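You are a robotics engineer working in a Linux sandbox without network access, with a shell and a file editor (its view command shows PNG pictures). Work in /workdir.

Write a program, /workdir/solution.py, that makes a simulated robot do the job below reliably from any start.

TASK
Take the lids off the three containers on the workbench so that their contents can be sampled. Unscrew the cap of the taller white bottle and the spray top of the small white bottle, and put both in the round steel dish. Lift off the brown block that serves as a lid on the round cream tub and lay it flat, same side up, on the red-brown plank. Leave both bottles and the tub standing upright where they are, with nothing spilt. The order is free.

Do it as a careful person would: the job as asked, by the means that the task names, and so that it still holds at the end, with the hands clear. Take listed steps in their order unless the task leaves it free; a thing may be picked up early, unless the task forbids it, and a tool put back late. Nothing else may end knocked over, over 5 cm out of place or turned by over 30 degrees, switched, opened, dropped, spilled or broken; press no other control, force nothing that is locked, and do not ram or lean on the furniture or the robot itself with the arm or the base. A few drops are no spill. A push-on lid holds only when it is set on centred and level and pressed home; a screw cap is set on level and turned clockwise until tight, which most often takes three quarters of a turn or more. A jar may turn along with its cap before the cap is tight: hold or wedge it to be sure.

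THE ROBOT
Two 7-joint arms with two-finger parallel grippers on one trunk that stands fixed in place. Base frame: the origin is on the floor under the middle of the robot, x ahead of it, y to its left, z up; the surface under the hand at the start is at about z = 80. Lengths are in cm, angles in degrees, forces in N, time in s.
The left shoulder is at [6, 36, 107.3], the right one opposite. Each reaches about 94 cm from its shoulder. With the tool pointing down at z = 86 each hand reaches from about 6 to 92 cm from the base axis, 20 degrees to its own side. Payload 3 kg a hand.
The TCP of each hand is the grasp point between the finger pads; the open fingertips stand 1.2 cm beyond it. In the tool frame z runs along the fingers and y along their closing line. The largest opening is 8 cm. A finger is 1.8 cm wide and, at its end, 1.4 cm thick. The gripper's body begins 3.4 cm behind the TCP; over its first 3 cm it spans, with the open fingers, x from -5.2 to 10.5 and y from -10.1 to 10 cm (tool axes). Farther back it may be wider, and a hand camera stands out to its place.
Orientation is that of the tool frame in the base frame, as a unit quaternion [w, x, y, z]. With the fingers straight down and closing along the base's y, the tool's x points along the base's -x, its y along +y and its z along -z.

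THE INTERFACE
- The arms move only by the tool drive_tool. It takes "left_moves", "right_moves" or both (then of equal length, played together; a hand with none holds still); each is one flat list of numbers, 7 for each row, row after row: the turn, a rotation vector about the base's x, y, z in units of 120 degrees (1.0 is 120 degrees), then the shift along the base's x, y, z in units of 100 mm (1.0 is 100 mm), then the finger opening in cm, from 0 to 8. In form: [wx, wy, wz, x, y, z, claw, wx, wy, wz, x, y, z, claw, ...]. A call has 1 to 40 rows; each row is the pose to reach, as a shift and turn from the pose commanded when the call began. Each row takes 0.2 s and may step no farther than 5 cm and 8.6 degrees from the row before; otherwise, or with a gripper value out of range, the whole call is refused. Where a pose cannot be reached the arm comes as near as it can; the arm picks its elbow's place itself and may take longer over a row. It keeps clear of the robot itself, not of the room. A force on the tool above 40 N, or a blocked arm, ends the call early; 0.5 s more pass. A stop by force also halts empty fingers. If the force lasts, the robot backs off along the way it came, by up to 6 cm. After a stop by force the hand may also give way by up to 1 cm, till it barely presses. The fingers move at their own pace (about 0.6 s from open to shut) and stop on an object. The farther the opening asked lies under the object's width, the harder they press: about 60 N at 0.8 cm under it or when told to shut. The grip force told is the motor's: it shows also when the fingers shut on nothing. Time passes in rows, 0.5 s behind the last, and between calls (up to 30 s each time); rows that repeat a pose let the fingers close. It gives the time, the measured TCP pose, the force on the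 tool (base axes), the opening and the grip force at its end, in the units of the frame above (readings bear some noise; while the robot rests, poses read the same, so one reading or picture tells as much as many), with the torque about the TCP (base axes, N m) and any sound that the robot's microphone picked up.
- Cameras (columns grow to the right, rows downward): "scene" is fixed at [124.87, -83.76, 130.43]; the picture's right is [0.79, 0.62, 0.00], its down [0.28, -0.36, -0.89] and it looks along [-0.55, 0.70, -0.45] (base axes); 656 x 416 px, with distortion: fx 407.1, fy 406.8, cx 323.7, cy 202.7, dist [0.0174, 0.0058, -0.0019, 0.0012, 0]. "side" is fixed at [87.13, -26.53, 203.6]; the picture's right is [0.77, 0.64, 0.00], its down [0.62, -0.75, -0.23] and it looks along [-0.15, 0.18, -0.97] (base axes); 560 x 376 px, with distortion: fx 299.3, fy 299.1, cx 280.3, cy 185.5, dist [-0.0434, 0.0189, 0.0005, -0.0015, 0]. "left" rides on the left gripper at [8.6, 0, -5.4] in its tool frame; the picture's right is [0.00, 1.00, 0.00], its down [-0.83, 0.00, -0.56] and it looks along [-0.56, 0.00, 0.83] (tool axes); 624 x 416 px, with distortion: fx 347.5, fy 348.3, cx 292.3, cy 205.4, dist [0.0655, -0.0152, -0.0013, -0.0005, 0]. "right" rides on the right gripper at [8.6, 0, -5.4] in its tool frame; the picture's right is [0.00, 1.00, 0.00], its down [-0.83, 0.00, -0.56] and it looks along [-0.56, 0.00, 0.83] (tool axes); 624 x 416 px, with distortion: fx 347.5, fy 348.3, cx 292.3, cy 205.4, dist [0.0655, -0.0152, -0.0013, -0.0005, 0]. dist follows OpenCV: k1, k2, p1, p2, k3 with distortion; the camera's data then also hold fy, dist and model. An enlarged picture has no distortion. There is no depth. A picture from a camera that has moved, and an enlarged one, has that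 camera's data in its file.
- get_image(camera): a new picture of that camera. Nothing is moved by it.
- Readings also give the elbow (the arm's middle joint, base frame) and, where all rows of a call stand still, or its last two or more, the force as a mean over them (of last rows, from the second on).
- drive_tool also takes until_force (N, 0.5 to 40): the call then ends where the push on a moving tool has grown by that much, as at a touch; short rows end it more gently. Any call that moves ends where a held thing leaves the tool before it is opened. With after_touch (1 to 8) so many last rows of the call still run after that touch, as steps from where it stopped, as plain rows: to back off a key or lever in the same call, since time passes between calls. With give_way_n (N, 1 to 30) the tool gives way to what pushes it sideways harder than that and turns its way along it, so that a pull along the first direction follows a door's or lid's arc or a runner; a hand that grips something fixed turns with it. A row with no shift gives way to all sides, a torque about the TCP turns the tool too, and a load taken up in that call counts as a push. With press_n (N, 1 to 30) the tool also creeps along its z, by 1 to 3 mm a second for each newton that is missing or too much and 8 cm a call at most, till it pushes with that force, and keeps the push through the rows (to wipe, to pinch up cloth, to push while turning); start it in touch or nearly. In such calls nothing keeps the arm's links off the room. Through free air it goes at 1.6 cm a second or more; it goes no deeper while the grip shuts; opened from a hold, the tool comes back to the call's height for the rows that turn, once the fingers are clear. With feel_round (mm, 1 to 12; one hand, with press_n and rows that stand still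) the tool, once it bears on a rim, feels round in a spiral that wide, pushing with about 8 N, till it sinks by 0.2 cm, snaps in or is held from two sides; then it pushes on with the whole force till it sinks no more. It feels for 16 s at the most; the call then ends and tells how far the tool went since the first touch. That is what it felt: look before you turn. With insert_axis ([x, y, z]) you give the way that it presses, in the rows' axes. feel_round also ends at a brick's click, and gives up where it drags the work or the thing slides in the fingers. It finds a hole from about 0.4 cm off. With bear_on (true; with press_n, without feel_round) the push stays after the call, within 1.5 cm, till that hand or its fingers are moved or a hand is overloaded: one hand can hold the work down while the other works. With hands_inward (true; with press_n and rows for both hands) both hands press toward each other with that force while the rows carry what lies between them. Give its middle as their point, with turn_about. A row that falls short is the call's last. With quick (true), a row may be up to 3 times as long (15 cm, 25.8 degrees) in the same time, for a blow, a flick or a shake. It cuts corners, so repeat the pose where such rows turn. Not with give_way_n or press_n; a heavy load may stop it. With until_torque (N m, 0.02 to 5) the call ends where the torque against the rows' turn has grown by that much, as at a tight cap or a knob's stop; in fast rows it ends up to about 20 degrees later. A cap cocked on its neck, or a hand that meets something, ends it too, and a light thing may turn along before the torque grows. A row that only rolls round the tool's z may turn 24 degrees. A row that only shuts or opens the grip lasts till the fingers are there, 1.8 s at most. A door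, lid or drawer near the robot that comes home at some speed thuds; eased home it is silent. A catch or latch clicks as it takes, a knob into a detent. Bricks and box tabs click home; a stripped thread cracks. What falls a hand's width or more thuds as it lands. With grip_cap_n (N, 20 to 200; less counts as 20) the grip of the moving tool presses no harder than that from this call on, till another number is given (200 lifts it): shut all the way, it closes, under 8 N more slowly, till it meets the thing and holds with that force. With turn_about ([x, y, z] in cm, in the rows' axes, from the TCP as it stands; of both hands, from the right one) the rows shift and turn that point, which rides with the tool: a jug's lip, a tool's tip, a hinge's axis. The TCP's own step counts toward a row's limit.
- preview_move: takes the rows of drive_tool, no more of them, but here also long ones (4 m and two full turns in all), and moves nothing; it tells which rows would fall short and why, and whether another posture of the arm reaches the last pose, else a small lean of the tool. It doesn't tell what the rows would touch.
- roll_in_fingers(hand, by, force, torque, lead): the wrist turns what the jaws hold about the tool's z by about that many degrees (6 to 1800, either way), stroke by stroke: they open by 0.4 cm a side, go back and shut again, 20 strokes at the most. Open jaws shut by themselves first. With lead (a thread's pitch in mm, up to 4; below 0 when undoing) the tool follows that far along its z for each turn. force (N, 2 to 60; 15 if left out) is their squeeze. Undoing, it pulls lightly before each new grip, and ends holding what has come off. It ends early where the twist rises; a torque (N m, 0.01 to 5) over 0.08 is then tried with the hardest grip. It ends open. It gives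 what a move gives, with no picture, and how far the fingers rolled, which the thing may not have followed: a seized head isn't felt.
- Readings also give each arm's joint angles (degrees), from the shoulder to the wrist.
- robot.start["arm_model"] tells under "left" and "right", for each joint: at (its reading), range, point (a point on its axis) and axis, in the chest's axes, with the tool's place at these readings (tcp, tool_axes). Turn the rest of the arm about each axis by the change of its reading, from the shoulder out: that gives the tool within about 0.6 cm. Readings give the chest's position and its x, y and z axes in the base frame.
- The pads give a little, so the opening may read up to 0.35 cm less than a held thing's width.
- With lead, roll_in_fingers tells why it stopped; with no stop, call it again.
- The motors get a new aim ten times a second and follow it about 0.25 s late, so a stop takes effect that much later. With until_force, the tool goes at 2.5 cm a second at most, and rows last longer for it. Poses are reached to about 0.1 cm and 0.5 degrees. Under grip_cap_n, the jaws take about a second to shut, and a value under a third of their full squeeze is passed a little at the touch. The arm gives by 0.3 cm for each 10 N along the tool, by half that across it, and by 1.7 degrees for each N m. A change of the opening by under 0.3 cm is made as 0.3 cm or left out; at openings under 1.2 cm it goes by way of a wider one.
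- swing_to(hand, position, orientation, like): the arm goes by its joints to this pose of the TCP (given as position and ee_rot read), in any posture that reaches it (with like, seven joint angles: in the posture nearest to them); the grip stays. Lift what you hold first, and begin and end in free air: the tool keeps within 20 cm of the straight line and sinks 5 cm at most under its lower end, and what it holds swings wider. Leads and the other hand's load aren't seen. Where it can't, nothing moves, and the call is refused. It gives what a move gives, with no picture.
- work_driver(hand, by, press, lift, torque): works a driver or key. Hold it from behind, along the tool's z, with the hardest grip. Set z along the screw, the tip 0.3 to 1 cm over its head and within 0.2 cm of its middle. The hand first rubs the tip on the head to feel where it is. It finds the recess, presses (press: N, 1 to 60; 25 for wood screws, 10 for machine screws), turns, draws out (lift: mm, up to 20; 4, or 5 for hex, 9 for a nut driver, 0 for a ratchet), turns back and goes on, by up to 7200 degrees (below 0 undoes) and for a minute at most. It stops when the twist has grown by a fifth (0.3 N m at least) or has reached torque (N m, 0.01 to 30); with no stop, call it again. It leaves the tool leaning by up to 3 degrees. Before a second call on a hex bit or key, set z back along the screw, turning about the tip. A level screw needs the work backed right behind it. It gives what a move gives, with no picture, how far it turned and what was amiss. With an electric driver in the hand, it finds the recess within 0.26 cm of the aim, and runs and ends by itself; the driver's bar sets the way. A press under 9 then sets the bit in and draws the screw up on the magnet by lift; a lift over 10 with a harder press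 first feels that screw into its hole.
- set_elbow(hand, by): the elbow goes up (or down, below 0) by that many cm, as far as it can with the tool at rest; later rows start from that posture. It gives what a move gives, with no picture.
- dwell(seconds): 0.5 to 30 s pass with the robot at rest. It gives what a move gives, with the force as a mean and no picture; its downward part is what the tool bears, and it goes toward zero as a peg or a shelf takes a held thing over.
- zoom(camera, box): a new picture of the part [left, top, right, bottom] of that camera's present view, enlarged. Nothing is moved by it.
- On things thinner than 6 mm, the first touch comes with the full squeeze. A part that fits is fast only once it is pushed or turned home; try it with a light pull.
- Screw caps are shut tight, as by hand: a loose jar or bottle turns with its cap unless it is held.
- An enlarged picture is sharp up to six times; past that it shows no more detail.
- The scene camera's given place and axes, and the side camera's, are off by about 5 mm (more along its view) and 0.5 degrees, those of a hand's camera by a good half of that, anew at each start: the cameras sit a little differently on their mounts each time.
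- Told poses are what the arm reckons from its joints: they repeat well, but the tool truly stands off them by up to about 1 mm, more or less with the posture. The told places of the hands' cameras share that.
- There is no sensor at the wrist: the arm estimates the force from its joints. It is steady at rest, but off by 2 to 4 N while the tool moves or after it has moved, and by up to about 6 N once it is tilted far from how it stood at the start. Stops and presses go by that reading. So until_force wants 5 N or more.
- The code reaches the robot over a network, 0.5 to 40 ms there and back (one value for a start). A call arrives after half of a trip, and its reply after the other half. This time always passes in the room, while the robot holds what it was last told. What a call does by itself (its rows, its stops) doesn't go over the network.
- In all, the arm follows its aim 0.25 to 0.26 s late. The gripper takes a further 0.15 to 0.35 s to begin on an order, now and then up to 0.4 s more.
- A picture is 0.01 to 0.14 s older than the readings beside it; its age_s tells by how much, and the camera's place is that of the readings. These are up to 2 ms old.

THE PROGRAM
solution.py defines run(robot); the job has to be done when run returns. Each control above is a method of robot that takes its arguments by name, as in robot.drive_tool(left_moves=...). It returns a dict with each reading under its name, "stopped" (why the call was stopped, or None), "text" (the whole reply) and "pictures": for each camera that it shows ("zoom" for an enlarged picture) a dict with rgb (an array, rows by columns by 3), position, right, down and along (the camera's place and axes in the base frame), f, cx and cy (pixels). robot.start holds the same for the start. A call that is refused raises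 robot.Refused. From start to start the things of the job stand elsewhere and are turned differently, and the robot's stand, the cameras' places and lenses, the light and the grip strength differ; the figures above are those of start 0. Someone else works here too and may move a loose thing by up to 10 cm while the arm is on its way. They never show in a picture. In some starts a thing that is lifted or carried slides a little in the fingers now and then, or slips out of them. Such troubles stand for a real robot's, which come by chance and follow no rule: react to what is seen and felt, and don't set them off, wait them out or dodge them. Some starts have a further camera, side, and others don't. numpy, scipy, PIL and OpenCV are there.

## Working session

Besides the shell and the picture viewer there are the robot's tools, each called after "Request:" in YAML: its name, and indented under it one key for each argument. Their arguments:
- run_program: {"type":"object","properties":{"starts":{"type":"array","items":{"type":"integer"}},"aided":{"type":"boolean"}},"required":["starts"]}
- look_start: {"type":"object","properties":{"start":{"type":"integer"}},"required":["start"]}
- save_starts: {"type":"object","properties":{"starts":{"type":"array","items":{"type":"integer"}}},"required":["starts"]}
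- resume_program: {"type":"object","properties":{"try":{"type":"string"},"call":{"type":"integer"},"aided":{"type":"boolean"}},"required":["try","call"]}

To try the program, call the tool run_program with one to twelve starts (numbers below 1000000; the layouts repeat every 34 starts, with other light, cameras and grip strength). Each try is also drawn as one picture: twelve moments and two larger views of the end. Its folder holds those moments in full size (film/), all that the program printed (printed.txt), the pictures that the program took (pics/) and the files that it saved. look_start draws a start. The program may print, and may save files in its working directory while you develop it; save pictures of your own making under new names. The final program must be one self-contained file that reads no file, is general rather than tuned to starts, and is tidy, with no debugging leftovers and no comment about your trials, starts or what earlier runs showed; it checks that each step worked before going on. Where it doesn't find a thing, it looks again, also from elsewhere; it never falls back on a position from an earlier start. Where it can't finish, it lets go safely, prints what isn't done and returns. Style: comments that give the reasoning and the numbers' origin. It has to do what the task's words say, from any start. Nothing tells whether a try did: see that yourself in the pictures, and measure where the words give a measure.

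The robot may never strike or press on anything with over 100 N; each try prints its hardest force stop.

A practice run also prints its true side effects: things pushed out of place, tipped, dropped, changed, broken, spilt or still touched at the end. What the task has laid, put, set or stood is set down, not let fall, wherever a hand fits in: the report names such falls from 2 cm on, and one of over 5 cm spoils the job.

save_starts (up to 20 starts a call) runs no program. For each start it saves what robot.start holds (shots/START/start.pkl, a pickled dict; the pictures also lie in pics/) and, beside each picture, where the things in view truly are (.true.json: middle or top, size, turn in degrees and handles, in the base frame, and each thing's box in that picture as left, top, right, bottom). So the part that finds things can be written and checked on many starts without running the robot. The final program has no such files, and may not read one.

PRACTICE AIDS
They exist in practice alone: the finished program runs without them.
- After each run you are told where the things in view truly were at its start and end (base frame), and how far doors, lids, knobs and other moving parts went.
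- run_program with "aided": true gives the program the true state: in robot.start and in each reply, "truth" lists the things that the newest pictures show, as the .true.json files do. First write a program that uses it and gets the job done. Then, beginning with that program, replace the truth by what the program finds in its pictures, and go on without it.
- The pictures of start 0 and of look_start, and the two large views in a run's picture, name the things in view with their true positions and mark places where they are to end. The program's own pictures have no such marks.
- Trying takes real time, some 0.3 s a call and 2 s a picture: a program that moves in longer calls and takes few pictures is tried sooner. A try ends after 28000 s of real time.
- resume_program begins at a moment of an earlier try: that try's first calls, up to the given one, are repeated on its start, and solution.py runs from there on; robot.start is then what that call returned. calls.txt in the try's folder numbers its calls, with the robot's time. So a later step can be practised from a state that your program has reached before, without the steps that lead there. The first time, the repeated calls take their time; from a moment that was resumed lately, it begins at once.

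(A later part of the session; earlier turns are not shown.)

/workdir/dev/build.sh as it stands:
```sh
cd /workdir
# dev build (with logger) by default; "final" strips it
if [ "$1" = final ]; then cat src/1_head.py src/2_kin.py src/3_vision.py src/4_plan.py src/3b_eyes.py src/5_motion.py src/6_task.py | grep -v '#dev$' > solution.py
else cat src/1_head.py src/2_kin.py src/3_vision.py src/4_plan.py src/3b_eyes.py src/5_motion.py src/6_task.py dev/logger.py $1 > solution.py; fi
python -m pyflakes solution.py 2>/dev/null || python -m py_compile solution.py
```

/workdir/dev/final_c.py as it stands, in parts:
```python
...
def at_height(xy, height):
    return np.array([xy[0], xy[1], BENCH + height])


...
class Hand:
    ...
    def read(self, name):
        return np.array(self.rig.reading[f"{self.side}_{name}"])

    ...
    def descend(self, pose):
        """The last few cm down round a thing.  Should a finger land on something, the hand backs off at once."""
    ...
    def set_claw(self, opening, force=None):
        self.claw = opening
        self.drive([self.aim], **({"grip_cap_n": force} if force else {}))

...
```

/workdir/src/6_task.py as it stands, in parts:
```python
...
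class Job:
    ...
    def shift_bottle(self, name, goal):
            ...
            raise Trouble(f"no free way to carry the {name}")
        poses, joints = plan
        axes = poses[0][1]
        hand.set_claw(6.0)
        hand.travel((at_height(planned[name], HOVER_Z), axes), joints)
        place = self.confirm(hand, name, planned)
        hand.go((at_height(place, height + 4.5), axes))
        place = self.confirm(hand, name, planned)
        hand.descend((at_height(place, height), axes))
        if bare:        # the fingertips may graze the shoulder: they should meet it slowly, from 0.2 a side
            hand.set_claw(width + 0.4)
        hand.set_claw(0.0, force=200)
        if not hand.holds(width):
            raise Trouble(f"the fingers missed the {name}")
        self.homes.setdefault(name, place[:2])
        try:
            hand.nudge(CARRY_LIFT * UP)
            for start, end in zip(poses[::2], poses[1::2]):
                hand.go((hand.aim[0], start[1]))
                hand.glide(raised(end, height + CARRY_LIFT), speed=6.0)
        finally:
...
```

Request:
resume_program:
  try: "runs/038_start1033"
  call: 241

```text
start 1033: the program ran to its end; ended at 336 s after 0 calls; force stops 1, the hardest at 40 N; side effects: spray bottle is still touched; picture: runs/050_start1033/film.png
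truly, at the start (base frame, cm): refill bottle middle [76.8, 13.2, 87.4], turned -84.0 degrees; steel parts dish middle [59.8, 32.0, 81.9], turned -1.0 degrees; small spray bottle middle [69.1, 7.5, 85.1], turned 12.0 degrees; sanding block middle [73.0, -10.0, 90.0], turned 90.0 degrees; hardwood plank middle [89.2, -24.0, 80.9], turned 3.0 degrees; spray button middle [69.1, 7.5, 91.5], slid to -0.0 (shut 0.0, open 0.4); sprayer collar middle [69.1, 7.5, 89.8], turned 12.0 degrees; bottle cap middle [76.8, 13.2, 94.3], turned -84.0 degrees; screw tub middle [73.0, -10.0, 84.3], turned 90.0 degrees
truly, at the end (base frame, cm): refill bottle middle [76.8, 13.3, 87.4], turned -83.0 degrees; steel parts dish middle [59.8, 32.0, 81.9], turned -1.0 degrees; small spray bottle middle [65.0, 7.6, 85.1], turned 13.0 degrees; sanding block middle [89.1, -24.0, 83.3], turned 3.0 degrees; hardwood plank middle [89.2, -24.0, 80.9], turned 3.0 degrees; screw tub middle [73.0, -10.0, 84.3], turned 90.0 degrees; spray button middle [59.6, 31.2, 82.8], slid to -0.0 (shut 0.0, open 0.4); sprayer collar middle [59.6, 31.2, 81.1], turned -34.0 degrees; bottle cap middle [59.8, 33.8, 81.2], turned -141.0 degrees; edge band strip middle [107.0, 6.9, 80.6], turned 128.0 degrees; sanding pad middle [107.2, 15.1, 81.7], turned 90.0 degrees
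truly, parts that move: spray button slides from 0 (shut) to 4 (open) mm: -0 at the start, -0 to -0 on the way, -0 at the end
stopped in row 1 (left hand): the force on the tool passed its limit at 40 N (the readings are from after the stop); the commanded pose is now the measured one [65.05, 7.57, 90.45] [-1.0, 0.1, -1.1] [0.05, -0.28, 0.09] 1.79 | R [42.01, -39.98, 118.02] [1.2, -2.3, -0.2]
```

```bash
cd /workdir && cat > dev/probe4.py <<'EOF'
def run(robot):
    for claw in (2.4,0.0):
        r=robot.drive_tool(left_moves=[0,0,0,0,0,0,claw],**({'grip_cap_n':200} if claw==0 else {}))
        print(claw,r['stopped'],r['left_position'],r['left_contact_force'],r['left_finger_gap'],r['left_finger_force'])
EOF
cp dev/probe4.py solution.py
```

```text
(no output)
```

Request:
resume_program:
  try: "runs/043_start1051"
  call: 227

```text
start 1051: the program ran to its end; ended at 328 s after 2 calls; force stops 0; side effects: spray bottle was pushed out of place; spray bottle is still touched; picture: runs/051_start1051/film.png
truly, at the start (base frame, cm): refill bottle middle [60.3, 27.4, 87.4], turned 5.0 degrees; steel parts dish middle [75.1, 44.3, 81.9], turned -86.0 degrees; small spray bottle middle [81.3, 13.4, 85.1], turned 27.0 degrees; sanding block middle [78.0, -5.0, 90.0], turned 90.0 degrees; hardwood plank middle [81.3, -37.5, 80.9], turned 85.0 degrees; bottle cap middle [60.3, 27.4, 94.3], turned 5.0 degrees; spray button middle [81.3, 13.4, 91.5], slid to -0.0 (shut 0.0, open 0.4); sprayer collar middle [81.3, 13.4, 89.8], turned 27.0 degrees; screw tub middle [78.0, -5.0, 84.3], turned 90.0 degrees
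truly, at the end (base frame, cm): refill bottle middle [60.3, 27.3, 87.4], turned 5.0 degrees; steel parts dish middle [75.1, 44.3, 81.9], turned -86.0 degrees; small spray bottle middle [77.9, 19.5, 85.1], turned 27.0 degrees; sanding block middle [81.3, -37.5, 83.3], turned 85.0 degrees; hardwood plank middle [81.3, -37.5, 80.9], turned 85.0 degrees; bottle cap middle [75.1, 42.7, 81.2], turned -28.0 degrees; screw tub middle [78.0, -5.0, 84.3], turned 90.0 degrees; spray button middle [75.1, 46.9, 82.8], slid to -0.0 (shut 0.0, open 0.4); sprayer collar middle [75.1, 46.9, 81.1], turned -30.0 degrees; sanding pad middle [112.3, 20.0, 81.7], turned 90.0 degrees; edge band strip middle [112.0, 11.9, 80.6], turned 127.0 degrees; plastic chip middle [116.9, 24.1, 80.1], turned 125.0 degrees; steel rule middle [122.5, 15.0, 87.3], turned 162.0 degrees
truly, parts that move: spray button slides from 0 (shut) to 4 (open) mm: -0 at the start, -0 to -0 on the way, -0 at the end
2.4 None [77.97, 19.48, 90.34] [-0.2, 0.9, -0.5] 2.4 0.1
0.0 None [77.96, 19.46, 90.43] [-0.8, 1.1, 1.7] 1.79 63.5
```

```bash
cd /workdir && cp dev/final_b.py solution.py && cmp solution.py dev/final_b.py && echo restored
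```

```text
restored
```

```bash
cd /workdir
python - <<'EOF'
p='src/6_task.py'; s=open(p).read()
a='''        hand.descend((at_height(place, height), axes))
        hand.set_claw(0.0, force=200)
'''
b='''        hand.descend((at_height(place, height), axes))
        if bare:        # the fingertips may graze the shoulder: they should meet it slowly, from 0.2 a side
            hand.set_claw(width + 0.4)
        hand.set_claw(0.0, force=200)
'''
assert s.count(a)==1
open(p,'w').write(s.replace(a,b))
EOF
sh dev/build.sh final && cp solution.py dev/final_c.py && diff dev/final_b.py dev/final_c.py; cp dev/probe4.py solution.py
```

```text
1370a1371,1372
>         if bare:        # the fingertips may graze the shoulder: they should meet it slowly, from 0.2 a side
>             hand.set_claw(width + 0.4)
```

Request:
resume_program:
  try: "runs/038_start1033"
  call: 240

```text
start 1033: the program ran to its end; ended at 336 s after 2 calls; force stops 0; side effects: spray bottle is still touched; picture: runs/052_start1033/film.png
truly, at the start (base frame, cm): refill bottle middle [76.8, 13.2, 87.4], turned -84.0 degrees; steel parts dish middle [59.8, 32.0, 81.9], turned -1.0 degrees; small spray bottle middle [69.1, 7.5, 85.1], turned 12.0 degrees; sanding block middle [73.0, -10.0, 90.0], turned 90.0 degrees; hardwood plank middle [89.2, -24.0, 80.9], turned 3.0 degrees; spray button middle [69.1, 7.5, 91.5], slid to -0.0 (shut 0.0, open 0.4); sprayer collar middle [69.1, 7.5, 89.8], turned 12.0 degrees; bottle cap middle [76.8, 13.2, 94.3], turned -84.0 degrees; screw tub middle [73.0, -10.0, 84.3], turned 90.0 degrees
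truly, at the end (base frame, cm): refill bottle middle [76.8, 13.3, 87.4], turned -83.0 degrees; steel parts dish middle [59.8, 32.0, 81.9], turned -1.0 degrees; small spray bottle middle [65.0, 7.6, 85.1], turned 13.0 degrees; sanding block middle [89.1, -24.0, 83.3], turned 3.0 degrees; hardwood plank middle [89.2, -24.0, 80.9], turned 3.0 degrees; screw tub middle [73.0, -10.0, 84.3], turned 90.0 degrees; spray button middle [59.6, 31.2, 82.8], slid to -0.0 (shut 0.0, open 0.4); sprayer collar middle [59.6, 31.2, 81.1], turned -34.0 degrees; bottle cap middle [59.8, 33.8, 81.2], turned -141.0 degrees; edge band strip middle [107.0, 6.9, 80.6], turned 128.0 degrees; sanding pad middle [107.2, 15.1, 81.7], turned 90.0 degrees
truly, parts that move: spray button slides from 0 (shut) to 4 (open) mm: -0 at the start, -0 to -0 on the way, -0 at the end
2.4 None [65.07, 7.56, 90.35] [-1.3, -0.1, 0.0] 2.39 0.1
0.0 None [65.08, 7.57, 90.47] [-2.2, 0.2, 1.3] 1.79 68.2
```

```bash
cd /workdir && cp dev/final_c.py solution.py && cmp solution.py dev/final_c.py && echo "solution.py is final_c"
```

```text
solution.py is final_c
```

Request:
run_program:
  starts: [1067,1085,1054,1055,1056,1057,1058,1059,1060,1061,1062,1063]
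  aided: false

```text
start 1067: the program ran to its end; ended at 668 s after 521 calls; force stops 0; side effects: spray bottle tipped; spilled 45 ml or g; spray bottle was pushed out of place; spray bottle was dropped, not set down; something was spilt; picture: runs/053_start1067/film.png
truly, at the start (base frame, cm): refill bottle middle [76.8, 13.2, 87.4], turned -84.0 degrees; steel parts dish middle [59.8, 32.0, 81.9], turned -1.0 degrees; small spray bottle middle [69.1, 7.5, 85.1], turned 12.0 degrees; sanding block middle [73.0, -10.0, 90.0], turned 90.0 degrees; hardwood plank middle [89.2, -24.0, 80.9], turned 3.0 degrees; bottle cap middle [76.8, 13.2, 94.3], turned -84.0 degrees; spray button middle [69.1, 7.5, 91.5], slid to -0.0 (shut 0.0, open 0.4); sprayer collar middle [69.1, 7.5, 89.8], turned 12.0 degrees; screw tub middle [73.0, -10.0, 84.3], turned 90.0 degrees
truly, at the end (base frame, cm): refill bottle middle [76.9, 13.3, 87.4], turned -85.0 degrees; steel parts dish middle [59.8, 32.0, 81.9], turned -1.0 degrees; small spray bottle middle [43.5, -38.6, 1.9], turned 89.0 degrees; sanding block middle [72.9, -9.9, 90.0], turned 91.0 degrees; hardwood plank middle [89.2, -24.0, 80.9], turned 3.0 degrees; spray button middle [58.5, 31.0, 82.8], slid to -0.0 (shut 0.0, open 0.4); sprayer collar middle [58.5, 31.0, 81.1], turned -46.0 degrees; bottle cap middle [60.6, 32.6, 81.2], turned 159.0 degrees
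truly, parts that move: spray button slides from 0 (shut) to 4 (open) mm: -0 at the start, -0 to -0 on the way, -0 at the end; battery release button slides from 0 (shut) to 4 (open) mm: -0 at the start, -0 to -0 on the way, -0 at the end
the plank is not where it was; looking again
the plank is not where it was; looking again
the spray bottle is not where it was; looking again
the spray bottle cannot be found; looking again
the right hand did not arrive: stopped in row 1 (right hand): the force on the tool changed by as much as was asked; the commanded pose now lies on the row's line, as far along as the tool got; looking again
the right hand did not arrive: stopped in row 1 (right hand): the force on the tool changed by as much as was asked; the commanded pose now lies on the row's line, as far along as the tool got; looking again
the spray bottle cannot be found; looking again
the spray bottle cannot be found; looking again
the plank is not where it was; looking again
the spray bottle cannot be found; looking again
the spray bottle cannot be found; looking again
the spray bottle cannot be found; looking again
not done: the block is not on the plank
not done: the spray bottle is not back in its place

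start 1085: the program ran to its end; ended at 341 s after 253 calls; force stops 1, the hardest at 40 N; side effects: none; picture: runs/053_start1085/film.png
truly, at the start (base frame, cm): refill bottle middle [60.3, 27.4, 87.4], turned 5.0 degrees; steel parts dish middle [75.1, 44.3, 81.9], turned -86.0 degrees; small spray bottle middle [81.3, 13.4, 85.1], turned 27.0 degrees; sanding block middle [78.0, -5.0, 90.0], turned 90.0 degrees; hardwood plank middle [81.3, -37.5, 80.9], turned 85.0 degrees; bottle cap middle [60.3, 27.4, 94.3], turned 5.0 degrees; spray button middle [81.3, 13.4, 91.5], slid to -0.0 (shut 0.0, open 0.4); sprayer collar middle [81.3, 13.4, 89.8], turned 27.0 degrees; screw tub middle [78.0, -5.0, 84.3], turned 90.0 degrees
truly, at the end (base frame, cm): refill bottle middle [60.3, 27.4, 87.4], turned 5.0 degrees; steel parts dish middle [75.3, 44.3, 81.9], turned -86.0 degrees; small spray bottle middle [81.1, 13.4, 85.1], turned 27.0 degrees; sanding block middle [81.3, -37.5, 83.3], turned 85.0 degrees; hardwood plank middle [81.3, -37.5, 80.9], turned 85.0 degrees
truly, parts that move: spray button slides from 0 (shut) to 4 (open) mm: -0 at the start, -0 to -0 on the way, -0 at the end

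start 1054: the program ran to its end; ended at 334 s after 247 calls; force stops 1, the hardest at 40 N; side effects: none; picture: runs/053_start1054/film.png
truly, at the start (base frame, cm): refill bottle middle [74.5, 32.3, 87.4], turned -115.0 degrees; steel parts dish middle [60.4, 53.2, 81.9], turned -151.0 degrees; small spray bottle middle [66.4, 24.0, 85.1], turned -83.0 degrees; sanding block middle [73.0, -5.0, 90.0], turned 90.0 degrees; hardwood plank middle [86.5, -34.0, 80.9], turned 161.0 degrees; screw tub middle [73.0, -5.0, 84.3], turned 90.0 degrees; spray button middle [66.4, 24.0, 91.5], slid to -0.0 (shut 0.0, open 0.4); sprayer collar middle [66.4, 24.0, 89.8], turned -83.0 degrees; bottle cap middle [74.5, 32.3, 94.3], turned -115.0 degrees
truly, at the end (base frame, cm): refill bottle middle [74.5, 32.4, 87.4], turned -115.0 degrees; steel parts dish middle [60.4, 53.2, 81.9], turned -151.0 degrees; small spray bottle middle [66.9, 23.8, 85.1], turned -84.0 degrees; sanding block middle [86.5, -34.0, 83.3], turned -20.0 degrees; hardwood plank middle [86.5, -34.0, 80.9], turned 161.0 degrees; spray button middle [60.4, 52.2, 82.8], slid to -0.0 (shut 0.0, open 0.4); sprayer collar middle [60.4, 52.2, 81.1], turned -158.0 degrees; bottle cap middle [61.1, 54.7, 81.2], turned -115.0 degrees
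truly, parts that move: spray button slides from 0 (shut) to 4 (open) mm: -0 at the start, -0 to -0 on the way, -0 at the end; battery release button slides from 0 (shut) to 4 (open) mm: -0 at the start, -0 to -0 on the way, -0 at the end; blower trigger slides from 0 (shut) to 7 (open) mm: -0 at the start, -0 to -0 on the way, -0 at the end

start 1055: the program ran to its end; ended at 283 s after 200 calls; force stops 1, the hardest at 40 N; side effects: none; picture: runs/053_start1055/film.png
truly, at the start (base frame, cm): refill bottle middle [60.5, -1.2, 87.4], turned -170.0 degrees; steel parts dish middle [55.4, 33.0, 81.9], turned -11.0 degrees; small spray bottle middle [71.1, 16.6, 85.1], turned -42.0 degrees; sanding block middle [68.0, -10.0, 90.0], turned 90.0 degrees; hardwood plank middle [61.4, -39.0, 80.9], turned -84.0 degrees; spray button middle [71.1, 16.6, 91.5], slid to -0.0 (shut 0.0, open 0.4); sprayer collar middle [71.1, 16.6, 89.8], turned -42.0 degrees; bottle cap middle [60.5, -1.2, 94.3], turned -170.0 degrees; screw tub middle [68.0, -10.0, 84.3], turned 90.0 degrees
truly, at the end (base frame, cm): refill bottle middle [60.6, -0.7, 87.4], turned -166.0 degrees; steel parts dish middle [55.4, 33.0, 81.9], turned -11.0 degrees; small spray bottle middle [71.0, 16.7, 85.1], turned -42.0 degrees; sanding block middle [61.7, -39.1, 83.3], turned 96.0 degrees; hardwood plank middle [61.4, -39.0, 80.9], turned -84.0 degrees; spray button middle [54.9, 32.4, 82.8], slid to -0.0 (shut 0.0, open 0.4); sprayer collar middle [54.9, 32.4, 81.1], turned -46.0 degrees; bottle cap middle [56.9, 34.0, 81.2], turned 101.0 degrees
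truly, parts that move: spray button slides from 0 (shut) to 4 (open) mm: -0 at the start, -0 to -0 on the way, -0 at the end

start 1056: the program ran to its end; ended at 327 s after 233 calls; force stops 0; side effects: none; picture: runs/053_start1056/film.png
truly, at the start (base frame, cm): refill bottle middle [63.1, 11.1, 87.4], turned -127.0 degrees; steel parts dish middle [66.7, 48.0, 81.9], turned -84.0 degrees; small spray bottle middle [73.6, 17.3, 85.1], turned 164.0 degrees; sanding block middle [73.0, -10.0, 90.0], turned 90.0 degrees; hardwood plank middle [57.5, -40.9, 80.9], turned 88.0 degrees; bottle cap middle [63.1, 11.1, 94.3], turned -127.0 degrees; spray button middle [73.6, 17.3, 91.5], slid to -0.0 (shut 0.0, open 0.4); sprayer collar middle [73.6, 17.3, 89.8], turned 164.0 degrees; screw tub middle [73.0, -10.0, 84.3], turned 90.0 degrees
truly, at the end (base frame, cm): refill bottle middle [63.1, 11.2, 87.4], turned -127.0 degrees; steel parts dish middle [66.7, 48.0, 81.9], turned -84.0 degrees; small spray bottle middle [73.6, 17.2, 85.1], turned 165.0 degrees; sanding block middle [57.5, -40.8, 83.3], turned 88.0 degrees; hardwood plank middle [57.5, -40.9, 80.9], turned 88.0 degrees; spray button middle [66.0, 47.1, 82.8], slid to -0.0 (shut 0.0, open 0.4); sprayer collar middle [66.0, 47.1, 81.1], turned 169.0 degrees; bottle cap middle [66.2, 49.8, 81.2], turned -156.0 degrees
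truly, parts that move: spray button slides from 0 (shut) to 4 (open) mm: -0 at the start, -0 to -0 on the way, -0 at the end

start 1057: the program ran to its end; ended at 296 s after 208 calls; force stops 0; side effects: none; picture: runs/053_start1057/film.png
truly, at the start (base frame, cm): refill bottle middle [55.1, 7.4, 87.4], turned -105.0 degrees; steel parts dish middle [58.1, 66.7, 81.9], turned -143.0 degrees; small spray bottle middle [68.6, 24.7, 85.1], turned 91.0 degrees; sanding block middle [68.0, 0.0, 90.0], turned 90.0 degrees; hardwood plank middle [67.6, -32.0, 80.9], turned 174.0 degrees; bottle cap middle [55.1, 7.4, 94.3], turned -105.0 degrees; spray button middle [68.6, 24.7, 91.5], slid to -0.0 (shut 0.0, open 0.4); sprayer collar middle [68.6, 24.7, 89.8], turned 91.0 degrees; screw tub middle [68.0, 0.0, 84.3], turned 90.0 degrees
truly, at the end (base frame, cm): refill bottle middle [55.1, 7.5, 87.4], turned -104.0 degrees; steel parts dish middle [58.1, 66.7, 81.9], turned -143.0 degrees; small spray bottle middle [68.7, 24.3, 85.1], turned 88.0 degrees; sanding block middle [67.7, -32.0, 83.3], turned 174.0 degrees; hardwood plank middle [67.6, -32.0, 80.9], turned 174.0 degrees
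truly, parts that move: spray button slides from 0 (shut) to 4 (open) mm: -0 at the start, -0 to -0 on the way, -0 at the end

start 1058: the program ran to its end; ended at 307 s after 227 calls; force stops 0; side effects: none; picture: runs/053_start1058/film.png
truly, at the start (base frame, cm): refill bottle middle [53.4, 17.4, 87.4], turned 94.0 degrees; steel parts dish middle [76.4, 25.2, 81.9], turned 134.0 degrees; small spray bottle middle [59.2, 25.5, 85.1], turned 46.0 degrees; sanding block middle [73.0, -5.0, 90.0], turned 90.0 degrees; hardwood plank middle [87.2, -24.1, 80.9], turned -166.0 degrees; bottle cap middle [53.4, 17.4, 94.3], turned 94.0 degrees; spray button middle [59.2, 25.5, 91.5], slid to -0.0 (shut 0.0, open 0.4); sprayer collar middle [59.2, 25.5, 89.8], turned 46.0 degrees; screw tub middle [73.0, -5.0, 84.3], turned 90.0 degrees
truly, at the end (base frame, cm): refill bottle middle [53.8, 17.3, 87.4], turned 93.0 degrees; steel parts dish middle [76.4, 25.2, 81.9], turned 134.0 degrees; small spray bottle middle [59.3, 25.6, 85.1], turned 47.0 degrees; sanding block middle [86.9, -24.0, 83.3], turned 14.0 degrees; hardwood plank middle [87.2, -24.1, 80.9], turned -166.0 degrees
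truly, parts that move: spray button slides from 0 (shut) to 4 (open) mm: -0 at the start, -0 to -0 on the way, -0 at the end

start 1059: the program ran to its end; ended at 330 s after 241 calls; force stops 0; side effects: none; picture: runs/053_start1059/film.png
truly, at the start (base frame, cm): refill bottle middle [75.1, 18.7, 87.4], turned 111.0 degrees; steel parts dish middle [67.5, 52.6, 81.9], turned -16.0 degrees; small spray bottle middle [75.2, 37.5, 85.1], turned 163.0 degrees; sanding block middle [78.0, 0.0, 90.0], turned 90.0 degrees; hardwood plank middle [67.5, -31.5, 80.9], turned 127.0 degrees; spray button middle [75.2, 37.5, 91.5], slid to -0.0 (shut 0.0, open 0.4); sprayer collar middle [75.2, 37.5, 89.8], turned 163.0 degrees; bottle cap middle [75.1, 18.7, 94.3], turned 111.0 degrees; screw tub middle [78.0, 0.0, 84.3], turned 90.0 degrees
truly, at the end (base frame, cm): refill bottle middle [75.2, 18.7, 87.4], turned 114.0 degrees; steel parts dish middle [67.5, 52.6, 81.9], turned -16.0 degrees; small spray bottle middle [75.0, 37.4, 85.1], turned 165.0 degrees; sanding block middle [67.7, -31.6, 83.3], turned 127.0 degrees; hardwood plank middle [67.5, -31.5, 80.9], turned 127.0 degrees; spray button middle [67.1, 52.0, 82.8], slid to -0.0 (shut 0.0, open 0.4)
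truly, parts that move: spray button slides from 0 (shut) to 4 (open) mm: -0 at the start, -0 to -0 on the way, -0 at the end

start 1060: the program ran to its end; ended at 323 s after 233 calls; force stops 0; side effects: none; picture: runs/053_start1060/film.png
truly, at the start (base frame, cm): refill bottle middle [64.6, 19.6, 87.4], turned -130.0 degrees; steel parts dish middle [62.9, 57.3, 81.9], turned 174.0 degrees; small spray bottle middle [59.2, 8.1, 85.1], turned -56.0 degrees; sanding block middle [73.0, -5.0, 90.0], turned 90.0 degrees; hardwood plank middle [79.8, -32.4, 80.9], turned 172.0 degrees; bottle cap middle [64.6, 19.6, 94.3], turned -130.0 degrees; spray button middle [59.2, 8.1, 91.5], slid to -0.0 (shut 0.0, open 0.4); sprayer collar middle [59.2, 8.1, 89.8], turned -56.0 degrees; screw tub middle [73.0, -5.0, 84.3], turned 90.0 degrees
truly, at the end (base frame, cm): refill bottle middle [64.6, 19.4, 87.4], turned -131.0 degrees; steel parts dish middle [62.9, 57.3, 81.9], turned 174.0 degrees; small spray bottle middle [59.2, 8.1, 85.1], turned -56.0 degrees; sanding block middle [79.9, -32.3, 83.3], turned 172.0 degrees; hardwood plank middle [79.8, -32.4, 80.9], turned 172.0 degrees; spray button middle [62.3, 56.8, 82.8], slid to -0.0 (shut 0.0, open 0.4)
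truly, parts that move: spray button slides from 0 (shut) to 4 (open) mm: -0 at the start, -0 to -0 on the way, -0 at the end; charge gauge key slides from 0 (shut) to 2 (open) mm: -0 at the start, -0 to -0 on the way, -0 at the end

start 1061: the program ran to its end; ended at 322 s after 241 calls; force stops 0; side effects: none; picture: runs/053_start1061/film.png
truly, at the start (base frame, cm): refill bottle middle [75.5, 29.1, 87.4], turned 39.0 degrees; steel parts dish middle [74.0, 53.4, 81.9], turned 173.0 degrees; small spray bottle middle [58.9, 36.2, 85.1], turned 75.0 degrees; sanding block middle [78.0, -5.0, 90.0], turned 90.0 degrees; hardwood plank middle [63.6, -22.0, 80.9], turned 82.0 degrees; spray button middle [58.9, 36.2, 91.5], slid to -0.0 (shut 0.0, open 0.4); sprayer collar middle [58.9, 36.2, 89.8], turned 75.0 degrees; screw tub middle [78.0, -5.0, 84.3], turned 90.0 degrees; bottle cap middle [75.5, 29.1, 94.3], turned 39.0 degrees
truly, at the end (base frame, cm): refill bottle middle [75.5, 29.0, 87.4], turned 43.0 degrees; steel parts dish middle [74.0, 53.4, 81.9], turned 173.0 degrees; small spray bottle middle [59.2, 35.6, 85.1], turned 87.0 degrees; sanding block middle [63.7, -22.0, 83.3], turned 82.0 degrees; hardwood plank middle [63.6, -22.0, 80.9], turned 82.0 degrees
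truly, parts that move: spray button slides from 0 (shut) to 4 (open) mm: -0 at the start, -0 to -0 on the way, -0 at the end; blower trigger slides from 0 (shut) to 7 (open) mm: -0 at the start, -0 to -0 on the way, -0 at the end; battery release button slides from 0 (shut) to 4 (open) mm: -0 at the start, -0 to -0 on the way, -0 at the end

start 1062: the program ran to its end; ended at 320 s after 239 calls; force stops 0; side effects: none; picture: runs/053_start1062/film.png
truly, at the start (base frame, cm): refill bottle middle [65.7, 11.7, 87.4], turned -113.0 degrees; steel parts dish middle [63.0, 41.5, 81.9], turned 86.0 degrees; small spray bottle middle [65.5, 25.0, 85.1], turned 166.0 degrees; sanding block middle [73.0, 0.0, 90.0], turned 90.0 degrees; hardwood plank middle [72.3, -31.6, 80.9], turned 158.0 degrees; spray button middle [65.5, 25.0, 91.5], slid to -0.0 (shut 0.0, open 0.4); sprayer collar middle [65.5, 25.0, 89.8], turned 166.0 degrees; bottle cap middle [65.7, 11.7, 94.3], turned -113.0 degrees; screw tub middle [73.0, 0.0, 84.3], turned 90.0 degrees
truly, at the end (base frame, cm): refill bottle middle [65.5, 12.1, 87.4], turned -104.0 degrees; steel parts dish middle [63.0, 41.5, 81.9], turned 86.0 degrees; small spray bottle middle [65.5, 25.1, 85.1], turned 162.0 degrees; sanding block middle [72.3, -31.6, 83.3], turned 158.0 degrees; hardwood plank middle [72.3, -31.6, 80.9], turned 158.0 degrees; spray button middle [62.1, 40.7, 82.8], slid to -0.0 (shut 0.0, open 0.4); sprayer collar middle [62.1, 40.7, 81.1], turned 135.0 degrees; bottle cap middle [63.7, 43.1, 81.2], turned -115.0 degrees
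truly, parts that move: spray button slides from 0 (shut) to 4 (open) mm: -0 at the start, -0 to -0 on the way, -0 at the end

start 1063: the program ran to its end; ended at 305 s after 217 calls; force stops 0; side effects: none; picture: runs/053_start1063/film.png
truly, at the start (base frame, cm): refill bottle middle [70.8, 18.5, 87.4], turned 68.0 degrees; steel parts dish middle [68.7, 64.6, 81.9], turned 123.0 degrees; small spray bottle middle [51.6, 28.0, 85.1], turned 32.0 degrees; sanding block middle [68.0, 0.0, 90.0], turned 90.0 degrees; hardwood plank middle [65.7, -29.6, 80.9], turned 161.0 degrees; spray button middle [51.6, 28.0, 91.5], slid to -0.0 (shut 0.0, open 0.4); sprayer collar middle [51.6, 28.0, 89.8], turned 32.0 degrees; bottle cap middle [70.8, 18.5, 94.3], turned 68.0 degrees; screw tub middle [68.0, 0.0, 84.3], turned 90.0 degrees
truly, at the end (base frame, cm): refill bottle middle [70.9, 18.3, 87.4], turned 78.0 degrees; steel parts dish middle [68.7, 64.6, 81.9], turned 123.0 degrees; small spray bottle middle [51.3, 28.1, 85.1], turned 31.0 degrees; sanding block middle [65.7, -29.5, 83.3], turned 161.0 degrees; hardwood plank middle [65.7, -29.6, 80.9], turned 161.0 degrees
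truly, parts that move: spray button slides from 0 (shut) to 4 (open) mm: -0 at the start, -0 to -0 on the way, -0 at the end; battery release button slides from 0 (shut) to 4 (open) mm: -0 at the start, -0 to -0 on the way, -0 at the end; charge gauge key slides from 0 (shut) to 2 (open) mm: -0 at the start, -0 to -0 on the way, -0 at the end
```

```bash
cd /workdir; awk 'NR>1{printf "%s:%.1f:%s ", $1,$2-p,substr($4,1,1)} {p=$2} NR%20==0{print "t="$2}' runs/053_start1067/calls.txt | head -18; ls runs/053_start1067/pics/*.png | wc -l; ls runs/053_start1067/pics/*.png | xargs -n1 basename | tr '\n' ' ' | cut -c1-1500
```

```text
2:1.5:s 3:0.7:d 4:0.0:g 5:2.4:s 6:0.7:d 7:0.0:g 8:2.0:s 9:0.7:d 10:0.1:g 11:2.8:s 12:0.7:d 13:0.0:g 14:1.6:s 15:0.7:d 16:0.0:g 17:2.3:s 18:0.8:d 19:0.0:g 20:1.8:s t=18.9
21:0.7:d 22:0.0:g 23:2.2:s 24:0.7:d 25:11.2:s 26:0.7:d 27:0.0:g 28:1.8:s 29:0.7:d 30:0.0:g 31:1.5:d 32:2.7:s 33:0.7:d 34:0.7:d 35:0.0:g 36:1.1:d 37:0.0:g 38:0.8:d 39:2.1:d 40:1.6:d t=48.1
41:4.1:d 42:0.0:g 43:4.2:d 44:3.5:d 45:0.9:d 46:1.3:d 47:1.1:d 48:2.8:s 49:0.7:d 50:2.5:s 51:0.7:d 52:0.0:g 53:2.4:s 54:0.7:d 55:0.0:g 56:2.5:s 57:0.7:d 58:0.0:g 59:2.4:s 60:0.7:d t=79.3
61:0.0:g 62:3.3:s 63:0.7:d 64:0.0:g 65:1.8:s 66:0.7:d 67:0.0:g 68:1.8:d 69:2.7:s 70:0.8:d 71:0.7:d 72:0.0:g 73:0.9:d 74:0.1:g 75:0.7:d 76:2.1:d 77:1.7:d 78:3.9:d 79:0.0:g 80:4.0:d t=105.2
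81:3.4:d 82:1.1:d 83:1.3:d 84:1.1:d 85:2.6:s 86:0.7:d 87:2.6:s 88:0.7:d 89:0.0:g 90:2.3:s 91:0.8:d 92:0.0:g 93:2.4:s 94:0.7:d 95:0.0:g 96:2.3:s 97:0.8:d 98:0.0:g 99:3.2:s 100:0.7:d t=131.9
101:1.5:s 102:0.7:d 103:0.0:g 104:2.5:s 105:1.5:d 106:0.0:g 107:2.4:d 108:2.1:s 109:0.7:d 110:0.0:g 111:0.9:d 112:0.0:g 113:2.4:d 114:1.1:d 115:0.7:d 116:0.7:d 117:4.7:d 118:0.7:d 119:1.2:d 120:1.3:d t=157.0
121:0.9:d 122:0.0:g 123:1.7:s 124:0.7:d 125:0.9:d 126:2.2:s 127:2.2:s 128:0.8:d 129:0.0:g 130:1.1:d 131:0.0:g 132:2.2:d 133:0.0:g 134:1.1:d 135:1.6:d 136:1.2:d 137:2.3:s 138:0.8:d 139:0.0:g 140:0.7:d t=177.4
141:2.3:d 142:1.6:d 143:3.0:d 144:0.7:d 145:0.7:d 146:2.0:d 147:2.9:d 148:1.1:d 149:2.9:d 150:0.7:d 151:0.7:d 152:1.8:d 153:2.9:d 154:1.1:d 155:3.0:d 156:0.7:d 157:1.1:d 158:6.7:d 159:0.0:g 160:7.4:d t=220.7
161:1.1:d 162:1.3:d 163:1.5:d 164:0.0:g 165:1.9:s 166:0.7:d 167:1.1:d 168:1.3:d 169:1.1:d 170:1.5:d 171:2.3:s 172:2.2:s 173:0.7:d 174:2.3:s 175:1.5:d 176:0.0:g 177:1.2:d 178:2.0:s 179:0.8:d 180:0.0:g t=245.2
181:0.7:d 182:0.0:g 183:2.4:d 184:1.1:d 185:1.1:d 186:0.7:d 187:0.7:d 188:4.7:d 189:0.8:d 190:0.9:d 191:1.3:d 192:0.9:d 193:0.0:g 194:2.0:s 195:1.7:s 196:0.7:d 197:0.0:g 198:1.8:s 199:0.7:d 200:0.0:g t=267.4
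201:2.8:d 202:2.8:s 203:0.7:d 204:0.0:g 205:1.2:d 206:0.0:g 207:2.3:d 208:1.4:d 209:0.7:d 210:0.7:d 211:2.1:d 212:0.7:d 213:1.1:d 214:1.3:d 215:1.2:d 216:0.0:g 217:4.9:s 218:0.7:d 219:0.7:d 220:2.2:s t=294.9
221:2.3:s 222:0.7:d 223:0.0:g 224:1.0:d 225:0.0:g 226:2.1:d 227:0.0:g 228:1.2:d 229:1.3:d 230:0.9:d 231:2.5:s 232:0.7:d 233:0.0:g 234:1.2:d 235:2.3:d 236:1.6:d 237:2.5:d 238:0.7:d 239:0.7:d 240:2.4:d t=319.0
241:2.5:d 242:1.1:d 243:2.6:d 244:0.7:d 245:0.7:d 246:1.9:d 247:2.6:d 248:1.1:d 249:2.5:d 250:0.7:d 251:0.7:d 252:2.0:d 253:2.5:d 254:1.1:d 255:2.5:d 256:0.7:d 257:1.1:d 258:7.3:d 259:0.0:g 260:7.7:d t=361.0
261:1.1:d 262:1.4:d 263:1.6:d 264:0.0:g 265:2.1:s 266:0.7:d 267:0.9:d 268:1.3:d 269:1.2:d 270:1.5:d 271:2.3:s 272:2.2:s 273:0.7:d 274:2.4:s 275:1.5:d 276:0.0:g 277:1.6:s 278:0.7:d 279:1.6:s 280:0.8:d t=386.6
281:0.0:g 282:2.3:s 283:0.7:d 284:0.0:g 285:4.2:s 286:0.7:d 287:0.0:g 288:2.1:s 289:0.8:d 290:0.0:g 291:2.5:s 292:2.2:s 293:0.7:d 294:0.0:g 295:2.3:s 296:0.8:d 297:0.0:g 298:2.2:s 299:0.8:d 300:0.0:g t=408.9
301:3.3:s 302:0.8:d 303:2.8:s 304:0.8:d 305:0.0:g 306:2.5:s 307:1.5:d 308:0.0:g 309:4.2:s 310:0.7:d 311:0.0:g 312:2.9:s 313:0.7:d 314:0.0:g 315:2.4:s 316:0.8:d 317:0.0:g 318:1.8:s 319:0.8:d 320:0.0:g t=434.9
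321:2.7:s 322:0.8:d 323:2.5:s 324:0.7:d 325:0.0:g 326:1.9:s 327:0.7:d 328:0.0:g 329:1.4:d 330:2.8:s 331:0.7:d 332:0.7:d 333:0.0:g 334:1.0:d 335:0.0:g 336:0.8:d 337:1.4:d 338:0.7:d 339:0.7:d 340:1.3:d t=455.7
341:0.9:d 342:2.6:s 343:0.7:d 344:2.5:s 345:0.7:d 346:0.0:g 347:1.8:s 348:0.7:d 349:0.0:g 350:1.4:d 351:2.7:s 352:0.7:d 353:0.8:d 354:0.0:g 355:0.9:d 356:0.0:g 357:0.8:d 358:1.7:d 359:0.7:d 360:0.7:d t=476.0
119
000_left.png 000_right.png 000_scene.png 000_side.png 001_left.png 004_left.png 008_left.png 011_left.png 015_right.png 018_right.png 022_right.png 025_right.png 032_right.png 035_right.png 041_right.png 043_right.png 050_right.png 062_right.png 066_right.png 069_right.png 073_right.png 076_right.png 080_right.png 086_right.png 088_right.png 095_right.png 107_right.png 111_right.png 114_right.png 118_right.png 123_left.png 127_left.png 131_left.png 134_left.png 145_left.png 153_left.png 155_left.png 157_right.png 164_left.png 187_left.png 193_left.png 206_left.png 210_left.png 212_left.png 224_left.png 229_left.png 232_left.png 236_left.png 238_left.png 249_left.png 257_left.png 259_left.png 261_right.png 268_left.png 296_left.png 302_left.png 314_left.png 320_left.png 323_left.png 326_left.png 329_left.png 333_left.png 337_left.png 340_left.png 345_right.png 348_right.png 351_right.png 355_right.png 358_right.png 361_right.png 366_right.png 369_right.png 374_right.png 376_right.png 388_right.png 391_right.png 396_right.png 398_right.png 410_left.png 413_left.png 416_left.png 421_right.png 424_right.png 428_right.png 433_left.png 436_left.png 439_left.png 444_right.png 447_right.png 450_right.png 456_right.png 459_right.png 464_right.png 466_right.png 471_right.png 482_right.png 485_right.png 490_left.png 493_left.png 496_left.png 502_right.png 505_right.png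 508_right.png 513_right.png 516_right.png 521_left.png 524_left.png 527_left.png 531_left.png 536_right.png 539_right.p
```

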